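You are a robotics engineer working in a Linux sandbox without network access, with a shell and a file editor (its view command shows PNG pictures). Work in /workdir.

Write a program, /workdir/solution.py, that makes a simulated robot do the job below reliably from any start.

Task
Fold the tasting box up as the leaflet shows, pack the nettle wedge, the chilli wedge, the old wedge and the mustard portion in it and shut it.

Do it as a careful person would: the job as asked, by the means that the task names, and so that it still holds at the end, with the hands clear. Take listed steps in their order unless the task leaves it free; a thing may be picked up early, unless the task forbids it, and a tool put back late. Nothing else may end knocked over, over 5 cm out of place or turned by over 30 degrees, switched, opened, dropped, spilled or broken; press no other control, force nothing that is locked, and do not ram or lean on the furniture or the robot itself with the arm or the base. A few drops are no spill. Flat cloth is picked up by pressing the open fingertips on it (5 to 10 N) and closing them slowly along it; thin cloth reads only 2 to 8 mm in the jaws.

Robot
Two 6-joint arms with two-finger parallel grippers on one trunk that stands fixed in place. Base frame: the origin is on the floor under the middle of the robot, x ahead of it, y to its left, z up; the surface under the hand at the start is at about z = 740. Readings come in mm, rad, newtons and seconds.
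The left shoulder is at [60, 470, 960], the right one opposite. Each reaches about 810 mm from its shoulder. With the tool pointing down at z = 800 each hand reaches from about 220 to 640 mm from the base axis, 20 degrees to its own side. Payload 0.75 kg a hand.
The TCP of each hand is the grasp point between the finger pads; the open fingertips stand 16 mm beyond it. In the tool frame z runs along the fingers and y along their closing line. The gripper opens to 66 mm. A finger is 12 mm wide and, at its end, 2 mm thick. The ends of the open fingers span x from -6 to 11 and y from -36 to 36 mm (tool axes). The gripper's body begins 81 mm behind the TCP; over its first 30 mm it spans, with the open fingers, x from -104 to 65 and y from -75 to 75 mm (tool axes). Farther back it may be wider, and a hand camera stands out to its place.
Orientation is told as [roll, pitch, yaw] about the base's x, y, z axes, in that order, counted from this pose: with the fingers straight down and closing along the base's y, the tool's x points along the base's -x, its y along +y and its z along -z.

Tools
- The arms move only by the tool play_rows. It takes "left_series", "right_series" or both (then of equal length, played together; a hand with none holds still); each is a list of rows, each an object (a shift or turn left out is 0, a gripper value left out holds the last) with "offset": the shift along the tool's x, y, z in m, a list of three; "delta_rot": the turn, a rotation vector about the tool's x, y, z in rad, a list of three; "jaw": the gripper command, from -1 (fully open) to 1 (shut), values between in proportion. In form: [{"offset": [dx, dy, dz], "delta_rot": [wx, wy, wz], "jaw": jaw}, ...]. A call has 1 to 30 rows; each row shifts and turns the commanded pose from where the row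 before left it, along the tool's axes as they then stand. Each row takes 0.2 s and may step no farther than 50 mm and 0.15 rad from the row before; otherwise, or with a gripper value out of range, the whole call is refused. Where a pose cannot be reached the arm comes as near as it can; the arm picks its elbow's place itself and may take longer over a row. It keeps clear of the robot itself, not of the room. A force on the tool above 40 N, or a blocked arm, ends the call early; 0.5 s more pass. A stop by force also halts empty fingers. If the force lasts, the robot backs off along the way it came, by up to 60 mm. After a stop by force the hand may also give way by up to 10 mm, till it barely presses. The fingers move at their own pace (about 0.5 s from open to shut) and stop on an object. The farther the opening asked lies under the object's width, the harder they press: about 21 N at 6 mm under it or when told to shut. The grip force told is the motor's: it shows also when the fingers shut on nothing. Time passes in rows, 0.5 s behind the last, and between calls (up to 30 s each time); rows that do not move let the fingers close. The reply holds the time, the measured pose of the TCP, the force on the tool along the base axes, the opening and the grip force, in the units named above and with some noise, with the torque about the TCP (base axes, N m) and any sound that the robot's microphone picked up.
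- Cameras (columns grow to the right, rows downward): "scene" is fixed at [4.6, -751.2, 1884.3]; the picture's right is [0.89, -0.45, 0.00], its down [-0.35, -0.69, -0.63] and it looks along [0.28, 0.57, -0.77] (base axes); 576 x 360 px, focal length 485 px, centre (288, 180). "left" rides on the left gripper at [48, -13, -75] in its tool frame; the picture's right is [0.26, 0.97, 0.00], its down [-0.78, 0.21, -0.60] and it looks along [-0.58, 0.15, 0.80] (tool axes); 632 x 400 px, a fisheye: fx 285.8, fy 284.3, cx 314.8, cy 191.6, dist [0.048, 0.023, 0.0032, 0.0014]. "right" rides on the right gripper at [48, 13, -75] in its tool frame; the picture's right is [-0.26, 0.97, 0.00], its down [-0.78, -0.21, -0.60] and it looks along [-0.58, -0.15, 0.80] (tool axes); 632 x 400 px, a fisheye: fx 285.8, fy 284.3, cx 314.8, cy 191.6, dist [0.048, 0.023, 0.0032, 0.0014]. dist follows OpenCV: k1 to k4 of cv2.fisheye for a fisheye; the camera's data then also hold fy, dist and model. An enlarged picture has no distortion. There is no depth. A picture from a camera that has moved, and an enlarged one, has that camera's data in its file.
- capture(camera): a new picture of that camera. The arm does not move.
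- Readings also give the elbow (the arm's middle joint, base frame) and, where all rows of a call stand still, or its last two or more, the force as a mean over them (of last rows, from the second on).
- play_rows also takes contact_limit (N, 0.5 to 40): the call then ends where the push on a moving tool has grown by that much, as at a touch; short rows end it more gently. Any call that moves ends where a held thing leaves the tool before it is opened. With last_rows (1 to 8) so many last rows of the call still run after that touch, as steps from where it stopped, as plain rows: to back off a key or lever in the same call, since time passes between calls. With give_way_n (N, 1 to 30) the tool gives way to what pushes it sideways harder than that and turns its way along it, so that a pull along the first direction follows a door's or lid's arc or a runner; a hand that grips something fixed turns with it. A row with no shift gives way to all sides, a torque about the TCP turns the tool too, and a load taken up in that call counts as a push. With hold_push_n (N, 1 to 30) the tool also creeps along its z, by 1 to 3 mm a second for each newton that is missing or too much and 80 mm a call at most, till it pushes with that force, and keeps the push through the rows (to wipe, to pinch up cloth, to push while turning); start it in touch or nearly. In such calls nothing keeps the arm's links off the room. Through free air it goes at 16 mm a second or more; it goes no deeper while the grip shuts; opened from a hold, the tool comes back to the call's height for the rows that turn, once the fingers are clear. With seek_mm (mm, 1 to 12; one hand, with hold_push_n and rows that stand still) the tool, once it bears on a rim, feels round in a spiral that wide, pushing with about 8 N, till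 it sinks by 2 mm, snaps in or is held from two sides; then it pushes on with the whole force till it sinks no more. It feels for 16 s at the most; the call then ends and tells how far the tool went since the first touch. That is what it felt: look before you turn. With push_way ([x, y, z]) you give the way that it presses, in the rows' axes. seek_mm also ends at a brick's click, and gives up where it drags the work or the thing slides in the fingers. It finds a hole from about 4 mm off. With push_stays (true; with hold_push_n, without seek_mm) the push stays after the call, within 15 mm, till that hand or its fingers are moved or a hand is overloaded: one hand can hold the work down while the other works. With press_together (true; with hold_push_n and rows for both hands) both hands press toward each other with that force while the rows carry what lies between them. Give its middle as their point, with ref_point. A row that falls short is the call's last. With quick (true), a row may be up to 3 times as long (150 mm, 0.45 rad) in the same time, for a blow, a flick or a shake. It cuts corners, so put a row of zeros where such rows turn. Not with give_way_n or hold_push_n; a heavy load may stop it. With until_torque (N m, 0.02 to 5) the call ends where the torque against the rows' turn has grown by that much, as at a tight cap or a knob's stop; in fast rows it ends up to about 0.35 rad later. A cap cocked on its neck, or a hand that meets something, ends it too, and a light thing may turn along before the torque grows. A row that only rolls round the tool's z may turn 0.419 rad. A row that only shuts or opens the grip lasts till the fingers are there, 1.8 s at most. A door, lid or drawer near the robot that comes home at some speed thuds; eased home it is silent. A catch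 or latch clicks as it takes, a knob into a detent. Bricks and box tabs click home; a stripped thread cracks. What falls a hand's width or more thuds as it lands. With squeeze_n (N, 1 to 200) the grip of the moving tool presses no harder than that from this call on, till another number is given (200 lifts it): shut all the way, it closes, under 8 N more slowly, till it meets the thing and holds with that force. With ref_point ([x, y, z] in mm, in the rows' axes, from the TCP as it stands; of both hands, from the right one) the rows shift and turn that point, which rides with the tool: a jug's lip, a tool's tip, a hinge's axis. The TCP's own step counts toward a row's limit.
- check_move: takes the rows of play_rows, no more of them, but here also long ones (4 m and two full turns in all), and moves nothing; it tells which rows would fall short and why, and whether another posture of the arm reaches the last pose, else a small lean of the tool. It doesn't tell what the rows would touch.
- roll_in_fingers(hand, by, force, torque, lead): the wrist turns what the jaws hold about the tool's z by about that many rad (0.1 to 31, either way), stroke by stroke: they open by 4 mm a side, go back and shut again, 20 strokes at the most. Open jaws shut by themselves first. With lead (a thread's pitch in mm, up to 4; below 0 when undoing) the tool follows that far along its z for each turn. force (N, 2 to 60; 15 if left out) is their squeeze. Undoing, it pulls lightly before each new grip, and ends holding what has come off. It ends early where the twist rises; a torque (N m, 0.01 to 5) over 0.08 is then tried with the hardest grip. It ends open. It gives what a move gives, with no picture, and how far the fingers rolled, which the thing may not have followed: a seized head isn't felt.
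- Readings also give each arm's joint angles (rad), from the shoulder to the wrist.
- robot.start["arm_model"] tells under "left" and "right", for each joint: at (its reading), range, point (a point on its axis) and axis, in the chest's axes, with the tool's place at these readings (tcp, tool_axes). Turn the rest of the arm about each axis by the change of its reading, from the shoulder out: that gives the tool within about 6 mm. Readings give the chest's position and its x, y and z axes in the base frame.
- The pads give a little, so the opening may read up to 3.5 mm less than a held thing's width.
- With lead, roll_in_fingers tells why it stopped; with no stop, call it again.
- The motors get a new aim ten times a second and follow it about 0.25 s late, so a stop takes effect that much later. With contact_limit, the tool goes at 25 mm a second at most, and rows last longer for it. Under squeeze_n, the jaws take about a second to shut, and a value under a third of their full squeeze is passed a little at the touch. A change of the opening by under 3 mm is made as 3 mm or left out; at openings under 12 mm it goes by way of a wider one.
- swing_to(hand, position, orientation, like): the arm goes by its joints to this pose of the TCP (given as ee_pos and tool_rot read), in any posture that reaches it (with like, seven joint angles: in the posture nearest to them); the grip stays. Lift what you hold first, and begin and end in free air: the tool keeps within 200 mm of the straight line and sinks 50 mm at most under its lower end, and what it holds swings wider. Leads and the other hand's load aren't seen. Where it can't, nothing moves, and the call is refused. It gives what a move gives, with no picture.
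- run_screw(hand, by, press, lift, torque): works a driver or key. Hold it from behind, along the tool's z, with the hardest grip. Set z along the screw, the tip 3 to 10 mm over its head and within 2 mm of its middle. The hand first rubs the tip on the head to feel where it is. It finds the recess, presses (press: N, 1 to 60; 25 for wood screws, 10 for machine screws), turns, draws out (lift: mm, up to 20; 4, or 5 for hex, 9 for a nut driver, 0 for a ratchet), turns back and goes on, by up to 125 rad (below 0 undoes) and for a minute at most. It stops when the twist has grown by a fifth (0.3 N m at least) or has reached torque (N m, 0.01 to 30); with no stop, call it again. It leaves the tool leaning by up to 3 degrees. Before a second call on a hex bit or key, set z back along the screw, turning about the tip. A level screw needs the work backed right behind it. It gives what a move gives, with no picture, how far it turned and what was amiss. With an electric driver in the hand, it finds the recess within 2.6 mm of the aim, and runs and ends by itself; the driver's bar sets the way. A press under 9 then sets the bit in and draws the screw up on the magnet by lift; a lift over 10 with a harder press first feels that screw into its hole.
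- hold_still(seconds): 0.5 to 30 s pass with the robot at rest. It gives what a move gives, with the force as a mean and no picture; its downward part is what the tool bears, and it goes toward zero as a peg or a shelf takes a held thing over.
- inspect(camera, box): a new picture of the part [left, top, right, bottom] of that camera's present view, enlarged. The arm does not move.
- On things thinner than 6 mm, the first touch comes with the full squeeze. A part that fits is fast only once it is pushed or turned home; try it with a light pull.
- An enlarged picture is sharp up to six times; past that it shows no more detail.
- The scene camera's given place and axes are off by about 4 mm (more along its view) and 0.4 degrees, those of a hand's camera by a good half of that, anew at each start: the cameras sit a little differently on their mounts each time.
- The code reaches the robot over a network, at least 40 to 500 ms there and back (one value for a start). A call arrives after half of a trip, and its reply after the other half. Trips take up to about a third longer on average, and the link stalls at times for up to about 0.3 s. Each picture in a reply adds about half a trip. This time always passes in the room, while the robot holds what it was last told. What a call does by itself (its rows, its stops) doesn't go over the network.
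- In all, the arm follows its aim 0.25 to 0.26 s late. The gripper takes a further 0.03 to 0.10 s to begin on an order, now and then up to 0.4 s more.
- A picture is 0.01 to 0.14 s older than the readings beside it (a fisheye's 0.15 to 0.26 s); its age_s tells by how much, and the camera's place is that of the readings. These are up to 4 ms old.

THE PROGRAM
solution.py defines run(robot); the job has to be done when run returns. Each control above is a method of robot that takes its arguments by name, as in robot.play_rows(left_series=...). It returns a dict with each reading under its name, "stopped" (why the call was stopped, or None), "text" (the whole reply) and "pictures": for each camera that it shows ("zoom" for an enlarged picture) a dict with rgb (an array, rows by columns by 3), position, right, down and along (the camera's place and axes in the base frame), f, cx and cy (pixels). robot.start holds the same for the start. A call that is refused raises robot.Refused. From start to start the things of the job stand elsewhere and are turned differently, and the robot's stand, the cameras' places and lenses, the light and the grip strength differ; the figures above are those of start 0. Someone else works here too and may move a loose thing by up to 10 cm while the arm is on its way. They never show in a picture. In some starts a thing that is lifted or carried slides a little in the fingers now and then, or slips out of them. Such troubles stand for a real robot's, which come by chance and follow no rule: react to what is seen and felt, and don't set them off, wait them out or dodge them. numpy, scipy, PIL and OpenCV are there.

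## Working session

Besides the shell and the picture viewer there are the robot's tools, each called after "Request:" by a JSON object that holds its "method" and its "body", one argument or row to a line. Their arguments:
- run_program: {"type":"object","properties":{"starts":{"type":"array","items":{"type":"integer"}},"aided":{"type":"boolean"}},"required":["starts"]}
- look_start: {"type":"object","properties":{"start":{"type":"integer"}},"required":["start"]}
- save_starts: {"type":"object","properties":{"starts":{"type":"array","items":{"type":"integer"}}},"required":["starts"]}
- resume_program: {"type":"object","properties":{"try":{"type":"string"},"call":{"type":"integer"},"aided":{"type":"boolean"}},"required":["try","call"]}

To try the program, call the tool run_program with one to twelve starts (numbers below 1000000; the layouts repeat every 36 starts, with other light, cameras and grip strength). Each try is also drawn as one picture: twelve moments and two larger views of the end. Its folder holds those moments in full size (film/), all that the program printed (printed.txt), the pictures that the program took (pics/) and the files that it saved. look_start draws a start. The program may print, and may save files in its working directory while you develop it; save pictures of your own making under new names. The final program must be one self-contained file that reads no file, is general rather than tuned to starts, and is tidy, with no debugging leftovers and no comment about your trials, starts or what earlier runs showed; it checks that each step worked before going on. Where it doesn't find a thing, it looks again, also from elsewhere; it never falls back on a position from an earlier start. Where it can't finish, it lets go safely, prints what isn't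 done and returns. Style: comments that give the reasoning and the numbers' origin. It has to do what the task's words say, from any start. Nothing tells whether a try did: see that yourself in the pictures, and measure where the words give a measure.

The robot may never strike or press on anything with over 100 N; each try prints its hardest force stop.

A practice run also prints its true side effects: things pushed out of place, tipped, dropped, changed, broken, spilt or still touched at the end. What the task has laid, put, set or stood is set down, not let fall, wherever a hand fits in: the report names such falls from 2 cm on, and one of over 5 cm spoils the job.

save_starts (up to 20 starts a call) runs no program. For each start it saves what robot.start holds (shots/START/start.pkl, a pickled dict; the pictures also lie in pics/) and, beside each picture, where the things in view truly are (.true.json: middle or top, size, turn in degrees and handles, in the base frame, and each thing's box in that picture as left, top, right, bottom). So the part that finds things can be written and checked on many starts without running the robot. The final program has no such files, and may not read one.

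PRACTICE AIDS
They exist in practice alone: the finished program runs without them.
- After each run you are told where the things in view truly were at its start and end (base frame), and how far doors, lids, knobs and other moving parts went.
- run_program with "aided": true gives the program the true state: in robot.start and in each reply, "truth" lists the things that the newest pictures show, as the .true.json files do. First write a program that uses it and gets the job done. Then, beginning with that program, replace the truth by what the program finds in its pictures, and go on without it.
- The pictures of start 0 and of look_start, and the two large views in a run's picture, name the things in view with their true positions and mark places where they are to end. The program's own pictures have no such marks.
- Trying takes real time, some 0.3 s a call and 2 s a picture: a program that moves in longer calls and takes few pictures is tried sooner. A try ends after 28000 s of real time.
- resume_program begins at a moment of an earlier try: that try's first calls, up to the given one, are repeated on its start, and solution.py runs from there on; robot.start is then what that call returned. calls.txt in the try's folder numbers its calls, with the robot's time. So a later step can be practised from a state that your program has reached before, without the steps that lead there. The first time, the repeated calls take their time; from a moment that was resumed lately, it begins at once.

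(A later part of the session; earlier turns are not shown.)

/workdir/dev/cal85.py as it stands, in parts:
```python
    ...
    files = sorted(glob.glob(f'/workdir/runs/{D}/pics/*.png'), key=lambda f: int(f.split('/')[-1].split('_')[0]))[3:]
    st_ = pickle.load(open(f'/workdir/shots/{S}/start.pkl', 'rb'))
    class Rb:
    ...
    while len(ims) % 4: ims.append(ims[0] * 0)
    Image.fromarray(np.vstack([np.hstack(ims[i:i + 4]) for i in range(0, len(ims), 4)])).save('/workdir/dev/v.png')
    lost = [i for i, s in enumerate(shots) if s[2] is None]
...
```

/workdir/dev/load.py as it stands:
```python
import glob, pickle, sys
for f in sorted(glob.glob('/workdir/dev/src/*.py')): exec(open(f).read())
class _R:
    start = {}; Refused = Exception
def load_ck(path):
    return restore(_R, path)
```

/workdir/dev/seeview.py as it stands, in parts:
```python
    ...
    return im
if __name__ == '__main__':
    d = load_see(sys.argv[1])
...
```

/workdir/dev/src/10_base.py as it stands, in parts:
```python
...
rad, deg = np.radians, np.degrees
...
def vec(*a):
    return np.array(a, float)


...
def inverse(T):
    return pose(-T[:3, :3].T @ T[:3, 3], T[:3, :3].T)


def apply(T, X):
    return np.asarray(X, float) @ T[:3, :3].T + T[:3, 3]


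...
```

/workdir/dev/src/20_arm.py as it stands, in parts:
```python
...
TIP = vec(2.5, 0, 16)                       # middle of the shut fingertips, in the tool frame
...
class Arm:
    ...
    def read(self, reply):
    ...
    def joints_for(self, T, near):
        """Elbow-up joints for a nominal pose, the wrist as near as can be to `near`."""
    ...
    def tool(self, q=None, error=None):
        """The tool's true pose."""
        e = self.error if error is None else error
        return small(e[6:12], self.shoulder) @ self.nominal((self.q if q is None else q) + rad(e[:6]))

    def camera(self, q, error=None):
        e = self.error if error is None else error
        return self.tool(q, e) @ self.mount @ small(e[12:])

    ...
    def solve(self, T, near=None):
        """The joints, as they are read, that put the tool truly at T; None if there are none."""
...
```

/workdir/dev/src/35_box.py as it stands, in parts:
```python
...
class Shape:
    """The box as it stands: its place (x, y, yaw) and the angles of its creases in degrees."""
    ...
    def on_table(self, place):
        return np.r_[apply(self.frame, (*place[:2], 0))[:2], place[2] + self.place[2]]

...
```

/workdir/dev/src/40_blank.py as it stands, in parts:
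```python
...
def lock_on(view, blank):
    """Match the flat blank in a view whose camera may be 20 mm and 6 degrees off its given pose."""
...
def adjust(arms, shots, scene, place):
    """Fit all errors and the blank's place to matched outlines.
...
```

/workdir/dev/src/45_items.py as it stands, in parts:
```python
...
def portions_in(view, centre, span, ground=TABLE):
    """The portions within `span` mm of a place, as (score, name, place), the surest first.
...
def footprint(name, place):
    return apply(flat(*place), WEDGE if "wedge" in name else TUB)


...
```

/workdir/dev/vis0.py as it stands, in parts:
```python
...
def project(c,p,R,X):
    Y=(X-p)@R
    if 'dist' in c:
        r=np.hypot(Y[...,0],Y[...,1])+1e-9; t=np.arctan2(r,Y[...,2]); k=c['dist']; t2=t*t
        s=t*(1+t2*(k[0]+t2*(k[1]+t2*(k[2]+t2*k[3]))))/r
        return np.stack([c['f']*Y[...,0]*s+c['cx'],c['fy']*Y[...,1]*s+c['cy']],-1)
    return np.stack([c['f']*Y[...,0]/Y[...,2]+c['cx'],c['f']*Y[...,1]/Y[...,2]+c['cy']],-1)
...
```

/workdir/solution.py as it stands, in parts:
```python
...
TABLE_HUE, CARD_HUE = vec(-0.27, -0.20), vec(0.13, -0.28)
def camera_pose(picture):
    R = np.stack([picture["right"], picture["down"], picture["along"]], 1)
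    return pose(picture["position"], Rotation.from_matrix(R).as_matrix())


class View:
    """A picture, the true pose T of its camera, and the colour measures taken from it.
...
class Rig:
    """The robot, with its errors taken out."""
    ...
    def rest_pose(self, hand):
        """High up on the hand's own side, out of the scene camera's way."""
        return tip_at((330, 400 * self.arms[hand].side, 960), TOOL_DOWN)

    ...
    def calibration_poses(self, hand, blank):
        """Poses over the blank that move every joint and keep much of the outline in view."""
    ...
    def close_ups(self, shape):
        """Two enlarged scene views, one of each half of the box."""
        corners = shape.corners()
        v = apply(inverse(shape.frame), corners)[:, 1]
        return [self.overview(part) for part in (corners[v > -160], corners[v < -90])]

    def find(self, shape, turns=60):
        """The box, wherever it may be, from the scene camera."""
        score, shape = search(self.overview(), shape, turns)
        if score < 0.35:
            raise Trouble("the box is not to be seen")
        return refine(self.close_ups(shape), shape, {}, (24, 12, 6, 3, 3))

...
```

```bash
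cd /workdir; cat > dev/cast85.py <<'E'
exec(open('/workdir/dev/load.py').read())
import json
from PIL import Image
def pic(f):
    p = json.load(open(f[:-3] + 'json')); p['rgb'] = np.array(Image.open(f).convert('RGB')); return p
def cast_of(p):
    v = View(p, camera_pose(p))
    logs = np.log(v.rgb + 4); hue = logs[..., ::2] - logs[..., 1:2]
    hues = np.stack([v.on_table(hue[..., k], (300, 600), 560)[2].ravel() for k in (0, 1)], 1)
    lights = v.on_table(v.light, (300, 600), 560)[2].ravel()
    hues = hues[lights > np.log(60)]
    if len(hues) <= 50: return None
    table = hues[:, 0] < np.percentile(hues[:, 0], 5) + 0.1
    card = hues[:, 0] > np.percentile(hues[:, 0], 70)
    return np.median(hues[table], 0) - TABLE_HUE, np.median(hues[card], 0) - CARD_HUE
for D in sys.argv[1:]:
    files = sorted(glob.glob(f'/workdir/runs/{D}/pics/*.png'), key=lambda f: int(f.split('/')[-1].split('_')[0]))[:26]
    for cam in ('scene', 'zoom', 'left', 'right'):
        cs = [cast_of(pic(f)) for f in files if cam in f.split('/')[-1]]
        print(D, cam, ' '.join('%5.2f' % c[0][0] if c else ' none' for c in cs), '| card', ' '.join('%5.2f' % c[1][0] if c else ' none' for c in cs[1:4]))
E
python3 dev/cast85.py 097_start85 094_start73; python3 dev/cast85.py $(ls runs | grep -E '^09[47]_') | grep -E 'left|right' | cut -c1-100
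```

```text
097_start85 scene  0.05  0.06 | card  0.04
097_start85 zoom  0.06  0.07  0.06  0.07 | card  0.04  0.04  0.04
097_start85 left  0.23  0.23  0.22  0.23  0.22  0.22  0.21  0.21  0.21  0.22 | card  0.19  0.20  0.20
097_start85 right  0.09  0.09  0.09  0.08  0.08  0.08  0.10  0.12  0.11  0.09 | card  0.08  0.08  0.08
094_start73 scene -0.01 -0.01 | card -0.05
094_start73 zoom  0.01  0.01  0.02  0.02 | card -0.01  0.00 -0.01
094_start73 left  0.03  0.03  0.04  0.04  0.03  0.02  0.04  0.05  0.05  0.05 | card  0.02  0.03  0.03
094_start73 right -0.00 -0.01 -0.01 -0.00 -0.01  0.01 -0.01  0.01 -0.01 -0.00 | card -0.01 -0.01 -0.01
094_start53 left  0.08  0.07  0.08  0.06  0.06  0.06  0.08  0.09  0.09  0.08 | card  0.03  0.04  0.0
094_start53 right  0.02  0.02  0.01  0.02  0.02  0.03  0.01  0.03  0.02  0.02 | card -0.02 -0.02 -0.
094_start63 left  0.05  0.04  0.04  0.04  0.03  0.04  0.04  0.06  0.05  0.05 | card  0.03  0.03  0.0
094_start63 right  0.03  0.03  0.02  0.02  0.02  0.03  0.02  0.03  0.03  0.03 | card  0.02  0.02  0.
094_start64 left -0.02 -0.02 -0.02 -0.03 -0.02 -0.02 -0.00  0.01  0.01 -0.02 | card -0.02 -0.02 -0.0
094_start64 right -0.03 -0.02 -0.03 -0.04 -0.03 -0.02 -0.05 -0.03 -0.04 -0.02 | card -0.04 -0.04 -0.
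094_start67 left  0.04  0.05  0.02  0.05  0.03  0.05  0.02  0.04  0.04  0.04 | card  0.04  0.04  0.0
094_start67 right -0.00 -0.00  0.00 -0.00 -0.01 -0.01  0.01  0.01 -0.01  0.00 | card -0.00 -0.00 -0.
094_start68 left -0.00 -0.01  0.01 -0.01 -0.02 -0.01  0.00  0.01  0.02  0.00 | card -0.01 -0.01 -0.0
094_start68 right  0.04  0.05  0.03  0.03  0.02  0.05  0.02  0.04  0.03  0.04 | card  0.02  0.02  0.
094_start72 left  0.04  0.04  0.05  0.04  0.03  0.04  0.04  0.07  0.07  0.05 | card  0.03  0.03  0.0
094_start72 right  0.07  0.08  0.06  0.07  0.07  0.08  0.06  0.08  0.07  0.07 | card  0.05  0.05  0.
094_start73 left  0.03  0.03  0.04  0.04  0.03  0.02  0.04  0.05  0.05  0.05 | card  0.02  0.03  0.0
094_start73 right -0.00 -0.01 -0.01 -0.00 -0.01  0.01 -0.01  0.01 -0.01 -0.00 | card -0.01 -0.01 -0.
094_start74 left -0.01 -0.01 -0.00 -0.01 -0.01 -0.01  0.00  0.02  0.02 -0.00 | card -0.00 -0.00 -0.0
094_start74 right -0.03 -0.02 -0.03 -0.03 -0.03 -0.03 -0.03 -0.03 -0.03 -0.03 | card -0.02 -0.02 -0.
094_start75 left  0.02  0.02  0.03  0.02  0.01  0.01  0.03  0.04  0.04  0.02 | card  0.02  0.02  0.0
094_start75 right  0.01  0.02  0.00  0.01  0.02  0.02  0.00  0.02  0.00  0.01 | card  0.01  0.01  0.
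094_start76 left  0.06  0.06  0.06  0.05  0.05  0.06  0.04  0.06  0.06  0.05 | card  0.05  0.05  0.0
094_start76 right  0.04  0.05  0.05  0.07  0.04  0.04  0.05  0.07  0.06  0.06 | card  0.06  0.06  0.
094_start77 left  0.04  0.04  0.04  0.04  0.02  0.03  0.04  0.05  0.05  0.04 | card  0.01  0.01  0.0
094_start77 right  0.01  0.01  0.00  0.02  0.01  0.02  0.00  0.03  0.01  0.02 | card -0.02 -0.03 -0.
094_start78 left  0.01  0.00  0.04  0.01 -0.00 -0.00  0.04  0.06  0.05  0.01 | card  0.03  0.03  0.0
094_start78 right  0.08  0.07  0.06  0.08  0.06  0.10  0.05  0.08  0.06  0.08 | card  0.07  0.07  0.
097_start79 left  0.01 -0.01 -0.02 -0.00 -0.02 -0.01 -0.02  0.03  0.04 -0.00 | card -0.01 -0.01 -0.0
097_start79 right  0.01  0.02 -0.01 -0.00 -0.01  0.02 -0.01 -0.00 -0.01  0.02 | card -0.03 -0.03 -0.
097_start80 left -0.05 -0.04 -0.03 -0.04 -0.07 -0.05 -0.04 -0.01 -0.01 -0.04 | card -0.04 -0.03 -0.0
097_start80 right -0.01 -0.00  0.00 -0.01 -0.02 -0.00 -0.02  0.02 -0.02 -0.00 | card -0.01  0.00 -0.
097_start81 left  0.01  0.01  0.01  0.02  0.01  0.01  0.01  0.02  0.02  0.01 | card -0.02 -0.01 -0.0
097_start81 right  0.01  0.01  0.01  0.00  0.00  0.01  0.01  0.02  0.02  0.01 | card -0.01 -0.01 -0.
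097_start82 left  0.00  0.00  0.01 -0.01 -0.02 -0.01 -0.00  0.01  0.01  0.00 | card -0.01 -0.00 -0.0
097_start82 right -0.02 -0.02 -0.03 -0.03 -0.03 -0.02 -0.03 -0.02 -0.02 -0.02 | card -0.03 -0.03 -0.
097_start83 left  0.10  0.11  0.10  0.10  0.09  0.10  0.08  0.10  0.09  0.10 | card  0.14  0.15  0.1
097_start83 right  0.03  0.02  0.02  0.01  0.01  0.02  0.02  0.03  0.02  0.02 | card  0.05  0.06  0.
097_start84 left  0.07  0.06  0.06  0.07  0.07  0.06  0.06  0.08  0.09  0.07 | card  0.06  0.06  0.0
097_start84 right  0.08  0.08  0.07  0.07  0.07  0.08  0.06  0.06  0.05  0.07 | card  0.06  0.06  0.
097_start85 left  0.23  0.23  0.22  0.23  0.22  0.22  0.21  0.21  0.21  0.22 | card  0.19  0.20  0.2
097_start85 right  0.09  0.09  0.09  0.08  0.08  0.08  0.10  0.12  0.11  0.09 | card  0.08  0.08  0.
097_start86 left  0.02  0.02  0.03  0.02  0.01  0.01  0.03  0.05  0.04  0.03 | card -0.00  0.00  0.0
097_start86 right  0.02  0.02  0.02  0.03  0.03  0.03  0.01  0.02  0.01  0.03 | card -0.00  0.00  0.
097_start87 left  0.02  0.01  0.01  0.00 -0.00  0.00  0.02  0.02  0.03  0.01 | card  0.00  0.01  0.0
097_start87 right  0.04  0.04  0.03  0.03  0.04  0.05  0.03  0.04  0.04  0.04 | card  0.02  0.02  0.
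097_start88 left  0.06  0.04  0.04  0.04  0.03  0.03  0.05  0.07  0.07  0.05 | card  0.03  0.03  0.0
097_start88 right  0.05  0.06  0.04  0.05  0.05  0.06  0.04  0.05  0.04  0.05 | card  0.03  0.03  0.
097_start89 left -0.01 -0.02 -0.00 -0.02 -0.02 -0.02 -0.00  0.01  0.01 -0.00 | card -0.01 -0.01 -0.0
097_start89 right  0.08  0.08  0.08  0.09  0.07  0.08  0.07  0.09  0.08  0.08 | card  0.06  0.07  0.
097_start90 left -0.02 -0.02 -0.02 -0.02 -0.03 -0.03 -0.02  0.00  0.00 -0.01 | card -0.03 -0.02 -0.0
097_start90 right  0.04  0.05  0.03  0.04  0.03  0.05  0.03  0.05  0.04  0.04 | card  0.03  0.03  0.
```

```bash
cd /workdir; cat dev/src/45_items*; ls runs/097_start84/pics | grep png | tail -62 | tr '\n' ' '; python3 dev/cal85.py 094_start73 2>&1 | tail -2
```

```text
# ---------------------------------------------------------------------------------------------
# Finding the portions in pictures
# ---------------------------------------------------------------------------------------------
# A wedge is a sector 83 mm long and 53 mm wide, the mustard a tub of 53 mm; all are 24 mm high.
# A portion's frame has its origin under its centre of mass, and x toward a wedge's rind.

PORTIONS = ("nettle wedge", "chilli wedge", "old wedge", "mustard portion")
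HIGH = 24.0
APEX = 54.0              # from a wedge's point to its centre of mass


def ring(angles, radius, height, x=0):
    return np.stack([x + radius * np.cos(angles), radius * np.sin(angles), np.full(len(angles), height)], 1)


WEDGE = np.vstack([np.vstack([(-APEX, 0, z), ring(rad(np.linspace(-18.6, 18.6, 5)), radius, z, -APEX)])
                   for radius, z in ((81, HIGH), (83, HIGH - 4), (83, 0))])
TUB = np.vstack([ring(rad(np.arange(0, 360, 15)), radius, z) for radius, z in ((26.5, HIGH), (22, 0))])


def silhouette(solid, yaw, eye, spacing):
    """The outline of a solid as it is seen from the eye, on the plane of its top: evenly spaced
    points, and which of 24 ways their normals point."""
    X = solid @ about_z(yaw).T
    X = eye + (X - eye) * ((eye[2] - HIGH) / (eye[2] - X[:, 2:]))
    hull = cv2.convexHull(X[:, :2].astype(np.float32))[:, 0].astype(float)
    edges = np.roll(hull, -1, 0) - hull
    ends = np.r_[0, np.cumsum(np.linalg.norm(edges, axis=1))]
    s = np.arange(spacing / 2, ends[-1], spacing)
    i = np.searchsorted(ends, s) - 1
    ways = np.round(np.arctan2(-edges[i, 0], edges[i, 1]) / rad(15)).astype(int) % 24
    return hull[i] + unit(edges[i]) * (s - ends[i])[:, None], ways


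class Plan:
    """A view laid onto the plane of the portions' tops, within `span` mm of a place, with maps
    of how sharp an edge faces each of 24 ways and has bare table or card beyond it."""

    MARGIN = 110         # the longest way from a wedge's middle to its outline in a slanting view

    def __init__(self, view, centre, span, cell, ground):
        self.view, self.cell, self.pad = view, cell, int(self.MARGIN / cell)
        self.top = ground + HIGH
        self.x, self.y = (c + cell * np.arange(-int(s / cell) - self.pad, int(s / cell) + self.pad + 1)
                          for c, s in zip(centre, np.broadcast_to(span, 2)))
        X = np.stack(np.broadcast_arrays(self.x[:, None], self.y, self.top), -1)
        px = view.project(X)
        shows = view.unhidden(X.reshape(-1, 3)).reshape(X.shape[:2]) | (view.mount is None)
        # Shadows and glare change the light softly, and the hue hardly at all.
        layers = [view.sample(image, px) for image in (view.hue[..., 0], view.hue[..., 1], 0.4 * view.light)]
        bare = shows & ((view.sample(view.green, px) > 0.5) | (view.sample(view.card, px) > 0.65) & (ground > TABLE))
        blur = max(1.0, np.linalg.norm(view.T[:3, 3] - X[len(X) // 2, X.shape[1] // 2]) / view.lens["f"] / cell * 0.6)
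        slopes = np.nan_to_num(np.gradient(cv2.GaussianBlur(np.stack(layers, -1), (0, 0), blur), axis=(0, 1)))
        self.edges = []
        for way in rad(np.arange(0, 360, 15)):
            n = vec(np.cos(way), np.sin(way))
            across, along = (np.linalg.norm(np.tensordot(d, slopes, 1), axis=-1) for d in (n, n[::-1] * (1, -1)))
            beyond = np.roll(bare, -np.round(n * (2 * blur + 3 / cell)).astype(int), (0, 1))
            sharp = np.maximum(across - along, 0) * blur
            self.edges.append((sharp / (sharp + 0.025) * beyond).astype(np.float32))

    def best(self, solid, yaws, rows, columns):
        """The best score and place of a solid with its middle in the given ranges of cells."""
        eye = self.view.T[:3, 3] - (self.x[sum(rows) // 2], self.y[sum(columns) // 2], self.top - HIGH)
        best = (0.0, None)
        for yaw in yaws:
            points, ways = silhouette(solid, yaw, eye, 2.5 * self.cell)
            cells = np.clip(np.round(points / self.cell).astype(int), -self.pad, self.pad)
            score = sum(self.edges[way][rows[0] + i:rows[1] + i, columns[0] + j:columns[1] + j]
                        for (i, j), way in zip(cells, ways)) / len(ways)
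            i, j = np.unravel_index(score.argmax(), score.shape)
            if score[i, j] > best[0]:
                best = (score[i, j], vec(self.x[rows[0] + i], self.y[columns[0] + j], yaw))
        return best

    def tiles(self, size):
        """The area in parts so small that a solid looks alike all over each."""
        cuts = [np.linspace(self.pad, len(a) - self.pad, int((len(a) - 2 * self.pad) * self.cell / size) + 2).astype(int)
                for a in (self.x, self.y)]
        return [(rows, columns) for rows in zip(cuts[0], cuts[0][1:]) for columns in zip(cuts[1], cuts[1][1:])]


def kind_of(view, solid, place, ground):
    """Which portion a matched outline is, by the colour of its top beside the label; or None."""
    spots = (ring(rad(np.arange(0, 360, 15)), 21, HIGH) if solid is TUB else
             np.array([(x, y * (x + APEX), HIGH) for x in np.arange(-36, -17, 3.0) for y in (-0.15, 0, 0.15)]))
    px = view.project(apply(flat(*place), spots) + UP * (ground - TABLE))
    red, blue, light = (np.median(np.nan_to_num(view.sample(image, px)))
                        for image in (view.hue[..., 0], view.hue[..., 1], view.light - view.table_light))
    if solid is TUB:
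        return "mustard portion" if red > -0.12 and red - blue > 0.3 else None
    if red > 0.25:
        return "chilli wedge"
    if red < -0.15:
        return "nettle wedge" if blue < -0.27 else None       # the table is a bluer green
    return "old wedge" if red - blue < 0.25 and light > -0.3 else None


def portions_in(view, centre, span, ground=TABLE):
    """The portions within `span` mm of a place, as (score, name, place), the surest first.

    A portion in full view scores 0.55 to 0.9; edges that only happen to fit score up to 0.4.
    """
    plan, found = Plan(view, centre, span, 2.5, ground), []
    rough = [(*plan.best(solid, yaws, *tile), solid) for tile in plan.tiles(50)
             for solid, yaws in ((WEDGE, rad(np.arange(0, 360, 8))), (TUB, [0]))]
    for score, place, solid in sorted(rough, key=lambda match: -match[0]):
        if score < 0.36 or any(np.linalg.norm(place[:2] - other[:2]) < 35 for _, _, other in found):
            continue
        plan = Plan(view, place[:2], 6, 1.0, ground)
        turns = rad(np.arange(-9, 10, 1.5)) if solid is WEDGE else np.zeros(1)
        fine, place = plan.best(solid, place[2] + turns, *plan.tiles(50)[0])
        if fine > 0.3:
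            found.append(((score + fine) / 2, kind_of(view, solid, place, ground), place))
    return [match for match in found if match[1]]


def footprint(name, place):
    return apply(flat(*place), WEDGE if "wedge" in name else TUB)


def width_of(name):
    """What the jaws read on a portion (mm)."""
    return 34 if "wedge" in name else 50
544_left.png 548_left.png 549_right.png 553_left.png 558_left.png 572_left.png 573_right.png 578_left.png 584_left.png 599_left.png 600_right.png 604_left.png 607_left.png 608_right.png 613_right.png 621_right.png 625_left.png 626_right.png 630_right.png 633_right.png 638_right.png 653_left.png 654_right.png 658_right.png 666_right.png 678_left.png 679_right.png 684_right.png 692_right.png 710_left.png 711_right.png 715_right.png 723_right.png 738_left.png 739_right.png 743_right.png 751_right.png 762_left.png 763_right.png 768_right.png 776_right.png 788_left.png 789_right.png 793_right.png 799_right.png 811_left.png 812_right.png 816_right.png 824_right.png 834_left.png 835_right.png 839_right.png 847_right.png 860_left.png 861_right.png 865_right.png 871_right.png 884_left.png 885_right.png 889_right.png 892_right.png 897_right.png [375.4 -17.3 -35.2] 85
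094_start73 lost [12, 16, 17] [(None, 0.23), (None, 0.08), ('left', 0.14), ('left', 0.26), ('left', 0.17), ('left', 0.2), ('left', 0.16), ('left', 0.14), ('left', 0.13), ('left', 0.16), ('left', 0.18), ('right', 0.23), ('right', 0.28), ('right', 0.16), ('right', 0.13), ('right', 0.11), ('right', 0.16)] [382.1 -12.5  -0.6] [array([ 0.5,  0. ,  0.2, -2.2, -0.3, -0.4, -0.3,  1.1,  0.2, -0. , -0.1,  0.1,  1.1, -0.7, -5.5,  0.1,  0. , -0. ]), array([ 1.3,  0.3, -0.3, -4.9,  0.1, -5.5,  0.5,  2.1, -2.7,  0.1, -0. ,  0.3, -0.6, -0.1,  1.3, -0. ,  0.1,  0. ])]
```

```bash
cd /workdir; cp dev/v.png dev/v73.png; cat > dev/look84.py <<'E'
exec(open('/workdir/dev/load.py').read())
import json
from PIL import Image
def pic(f):
    p = json.load(open(f[:-3] + 'json')); p['rgb'] = np.array(Image.open(f).convert('RGB')); return p
def recal(D):
    S = D.split('start')[1]
    files = sorted(glob.glob(f'/workdir/runs/{D}/pics/*.png'), key=lambda f: int(f.split('/')[-1].split('_')[0]))[3:]
    st_ = pickle.load(open(f'/workdir/shots/{S}/start.pkl', 'rb'))
    class Rb:
        start = st_; Refused = Exception; i = 0
        def nxt(s):
            s.i += 1; return pic(files[s.i - 1])
        def capture(s, camera): return {'pictures': {camera: s.nxt()}}
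        def inspect(s, **k): return {'pictures': {'zoom': s.nxt()}}
    rb = Rb(); rig = Rig(rb)
    blank = rig.find(Shape((400, 0, 0)))
    shots = [(None, None, lock_on(v, blank)) for v in rig.close_ups(blank)]
    for hand, arm in rig.arms.items():
        for T in rig.calibration_poses(hand, blank.frame):
            p = rb.nxt(); q = arm.joints_for(camera_pose(p) @ inverse(arm.mount), arm.solve(T))
            v = View(p, arm.camera(q), arm.mount); shots.append((hand, q, lock_on(v, blank)))
    shots = [s for s in shots if s[2] is not None]
    misfit, rig.scene, place = adjust(rig.arms, shots, camera_pose(rig.scene_picture), blank.place)
    return rig
def view_of(rig, f):
    p = pic(f); arm = rig.arms['left' if 'left' in f else 'right']
    T = camera_pose(p) @ inverse(arm.mount)
    q0 = arm.solve(T)
    q = arm.joints_for(T, q0 if q0 is not None else arm.solve(rig.rest_pose(arm.name)))
    return View(p, arm.camera(q), arm.mount), arm.tool(q), p
if __name__ == '__main__':
    D = sys.argv[1]; rig = recal(D); ims = []
    for n in sys.argv[2:]:
        f, = glob.glob(f'/workdir/runs/{D}/pics/{n}_*.png')
        v, T, p = view_of(rig, f)
        found = portions_in(v, (665, -350), 125)
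        print(n, 'tip', np.round(apply(T, TIP)), 'z', np.round(T[:3, 2], 2), 'x', np.round(T[:3, 0], 2), [(round(float(s), 2), k[:3], np.round(p * (1, 1, 57.3)).tolist()) for s, k, p in found])
        im = p['rgb'].copy()
        for s, k, pl in found:
            for px in v.project(footprint(k, pl)): cv2.circle(im, tuple(int(a) for a in px), 2, (255, 0, 0), -1)
        for px in v.project(footprint('wedge', vec(670, -341, rad(94)))): cv2.circle(im, tuple(int(a) for a in px), 2, (0, 0, 255), -1)
        cv2.putText(im, n, (10, 30), 0, 1, (255, 255, 0), 2); ims.append(im)
    while len(ims) % 3: ims.append(ims[0] * 0)
    Image.fromarray(np.vstack([np.hstack(ims[i:i + 3]) for i in range(0, len(ims), 3)])).save('/workdir/dev/v.png')
E
python3 dev/look84.py 097_start84 613 621 630 633 638 658 666 684 692
```

```text
613 tip [ 577. -420.  849.] z [ 0.2  0.  -1. ] x [-1.  -0.1 -0.2] [(0.68, 'old', [626.0, -410.0, 127.0])]
621 tip [ 633. -415.  798.] z [ 0. -0. -1.] x [-0.6  0.8 -0. ] []
630 tip [ 577. -415.  849.] z [ 0.2  0.  -1. ] x [-1.  -0.1 -0.2] [(0.69, 'old', [715.0, -387.0, 120.0])]
633 tip [ 665. -393.  849.] z [ 0.2  0.  -1. ] x [-1.  -0.1 -0.2] [(0.73, 'old', [715.0, -386.0, 119.0])]
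638 tip [ 721. -392.  807.] z [ 0.3  0.  -0.9] x [-0.5  0.9 -0.1] [(0.57, 'old', [715.0, -385.0, 119.0])]
658 tip [ 671. -401.  848.] z [ 0.2  0.  -1. ] x [-1.  -0.1 -0.2] [(0.61, 'old', [732.0, -369.0, 115.0])]
666 tip [ 737. -377.  805.] z [ 0.4  0.1 -0.9] x [-0.4  0.9 -0.1] [(0.58, 'old', [734.0, -369.0, 117.0])]
684 tip [ 650. -388.  849.] z [ 0.2  0.  -1. ] x [-1.  -0.1 -0.2] [(0.63, 'old', [713.0, -370.0, 112.0])]
692 tip [ 717. -381.  807.] z [ 0.3  0.  -0.9] x [-0.3  0.9 -0.1] [(0.59, 'old', [714.0, -370.0, 112.0])]
```

View /workdir/dev/v.png

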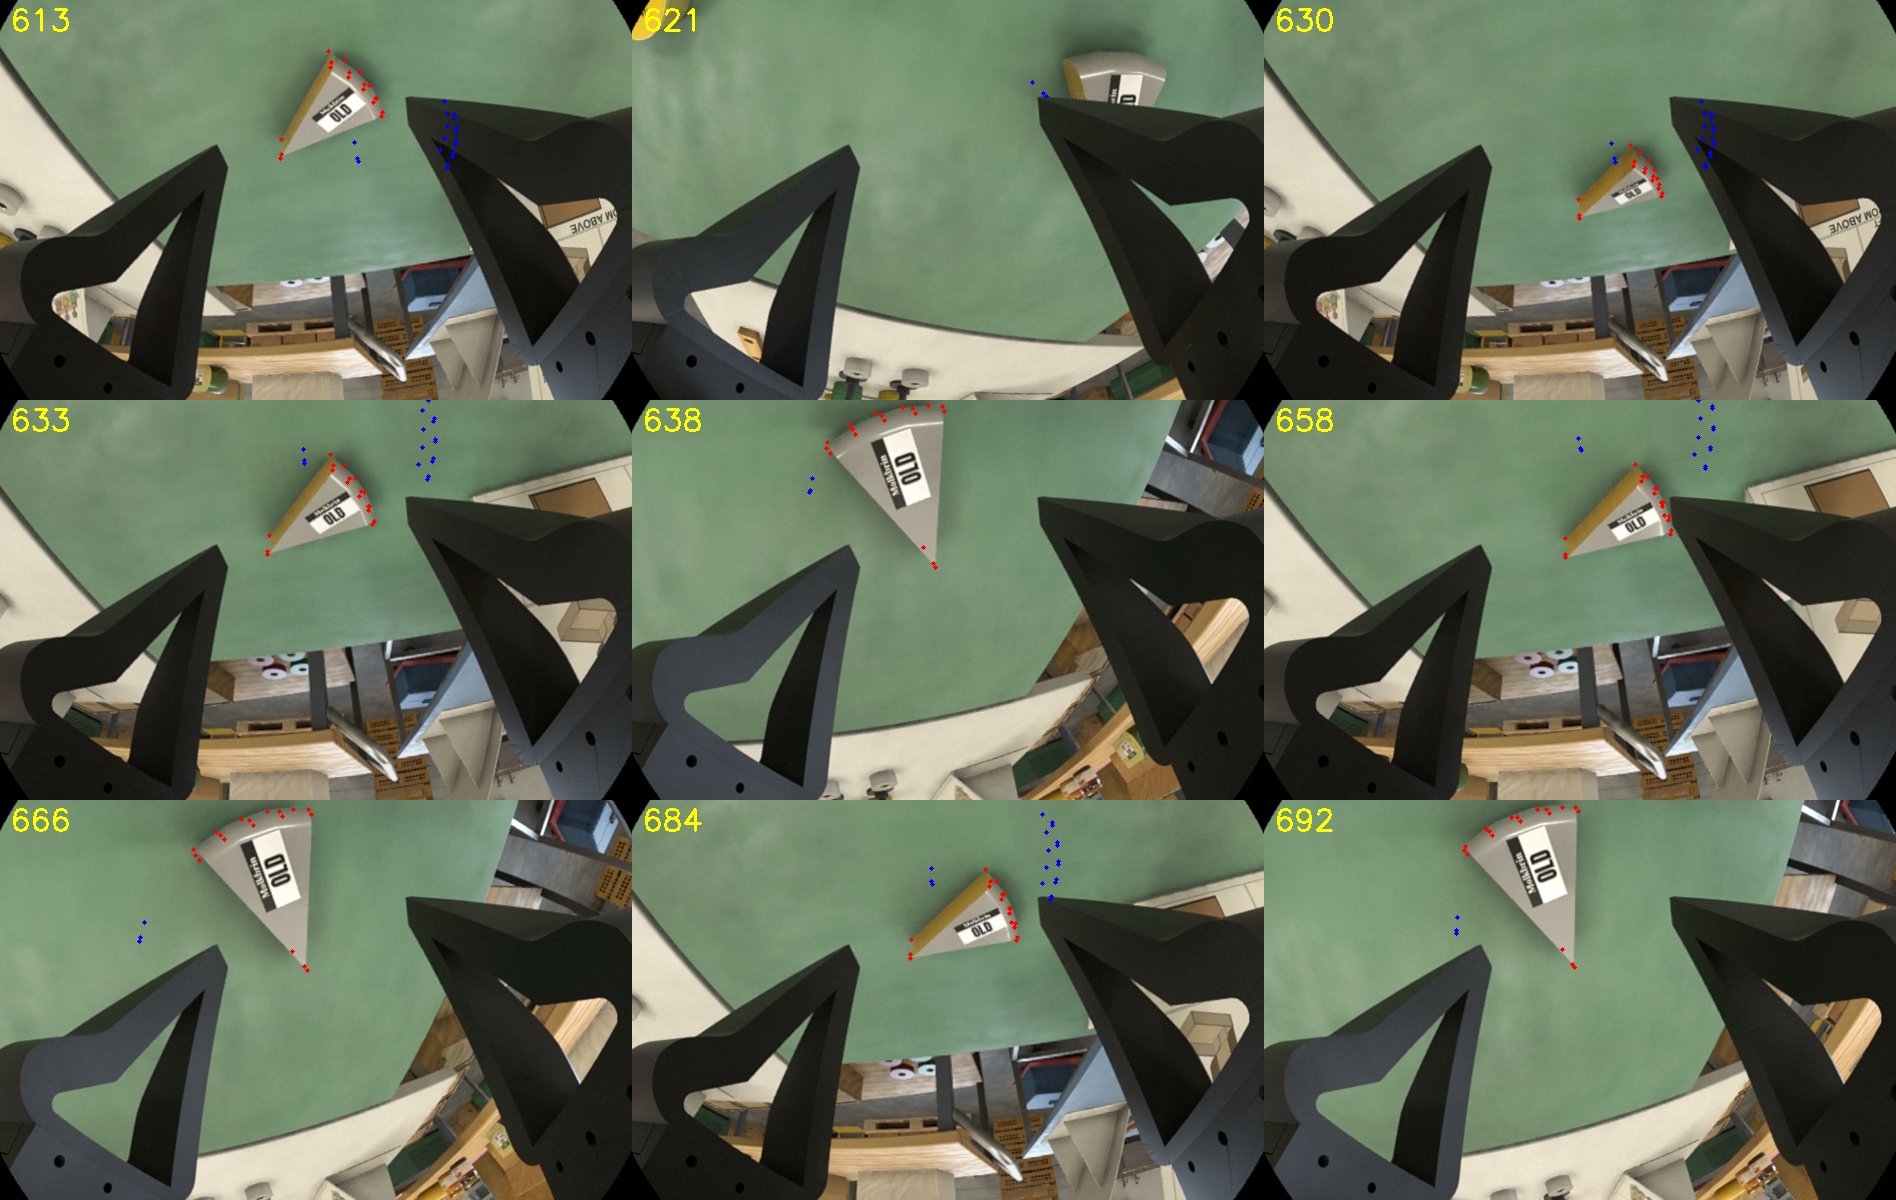

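```bash
cd /workdir; cp dev/v.png dev/v1.png; python3 dev/look84.py 097_start84 715 723 743 751 768 776 793 799 816 824 839 847 865 871 889 892 897; cp dev/v.png dev/v2.png; cp dev/v1.png dev/v.png; sed -n 628,665p runs/097_start84/calls.txt | tr '\n' ';'
```

```text
715 tip [ 672. -382.  848.] z [ 0.2  0.  -1. ] x [-1.  -0.1 -0.2] [(0.66, 'old', [708.0, -345.0, 111.0])]
723 tip [ 710. -351.  806.] z [ 0.3  0.1 -0.9] x [-0.3  0.9 -0. ] [(0.64, 'old', [709.0, -345.0, 111.0])]
743 tip [ 614. -373.  851.] z [ 0.2  0.  -1. ] x [-1.  -0.2 -0.2] [(0.62, 'old', [674.0, -347.0, 107.0])]
751 tip [ 680. -354.  801.] z [ 0.1  0.  -1. ] x [-0.3  1.  -0. ] [(0.66, 'old', [675.0, -346.0, 109.0])]
768 tip [ 612. -363.  849.] z [ 0.2  0.  -1. ] x [-1.  -0.2 -0.2] [(0.65, 'old', [670.0, -344.0, 106.0])]
776 tip [ 669. -352.  792.] z [ 0.1  0.  -1. ] x [-0.3  1.  -0. ] [(0.64, 'old', [672.0, -344.0, 106.0])]
793 tip [ 625. -365.  849.] z [ 0.2  0.  -1. ] x [-1.  -0.2 -0.2] [(0.66, 'old', [668.0, -341.0, 103.0])]
799 tip [ 670. -349.  800.] z [ 0.1  0.  -1. ] x [-0.2  1.   0. ] [(0.65, 'old', [668.0, -340.0, 103.0])]
816 tip [ 609. -358.  847.] z [ 0.2  0.  -1. ] x [-1.  -0.2 -0.2] [(0.66, 'old', [664.0, -338.0, 101.0])]
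824 tip [ 668. -346.  801.] z [ 0.1  0.  -1. ] x [-0.2  1.   0. ] [(0.65, 'old', [666.0, -338.0, 101.0])]
839 tip [ 621. -359.  848.] z [ 0.2  0.  -1. ] x [-1.  -0.2 -0.2] [(0.68, 'old', [662.0, -335.0, 101.0])]
847 tip [ 666. -341.  801.] z [ 0.1  0.  -1. ] x [-0.2  1.   0. ] [(0.66, 'old', [662.0, -333.0, 101.0])]
865 tip [ 599. -357.  849.] z [ 0.2  0.  -1. ] x [-1.  -0.2 -0.2] [(0.63, 'old', [659.0, -330.0, 99.0])]
871 tip [ 662. -338.  800.] z [ 0.1  0.  -1. ] x [-0.2  1.   0. ] [(0.66, 'old', [660.0, -330.0, 99.0])]
889 tip [ 577. -352.  847.] z [ 0.2  0.1 -1. ] x [-0.9 -0.2 -0.2] [(0.73, 'old', [668.0, -332.0, 99.0])]
892 tip [ 622. -342.  848.] z [ 0.2  0.1 -1. ] x [-1.  -0.2 -0.2] [(0.74, 'old', [668.0, -331.0, 98.0])]
897 tip [ 670. -341.  800.] z [ 0.1  0.  -1. ] x [-0.1  1.   0. ] [(0.64, 'old', [669.0, -332.0, 98.0])]
628 1234.4 s play_rows;629 1235.6 s hold_still;630 1235.8 s capture;631 1239.6 s play_rows;632 1240.7 s play_rows;633 1241.7 s play_rows;634 1242.8 s play_rows;635 1243.9 s play_rows;636 1244.9 s play_rows;637 1246.1 s hold_still;638 1246.3 s capture;639 1247.5 s play_rows;640 1248.6 s play_rows;641 1249.9 s play_rows;642 1251.0 s play_rows;643 1252.1 s play_rows;644 1253.3 s play_rows;645 1258.0 s play_rows;646 1260.2 s play_rows;647 1261.1 s swing_to;648 1262.0 s swing_to;649 1263.8 s play_rows;650 1264.7 s swing_to;651 1265.5 s swing_to;652 1268.2 s play_rows;653 1271.3 s play_rows;654 1277.2 s play_rows;655 1278.4 s hold_still;656 1278.5 s capture;657 1278.8 s capture;658 1282.8 s play_rows;659 1286.7 s play_rows;660 1287.8 s hold_still;661 1288.0 s capture;662 1291.7 s play_rows;663 1292.8 s play_rows;664 1293.9 s play_rows;665 1295.0 s play_rows;
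```

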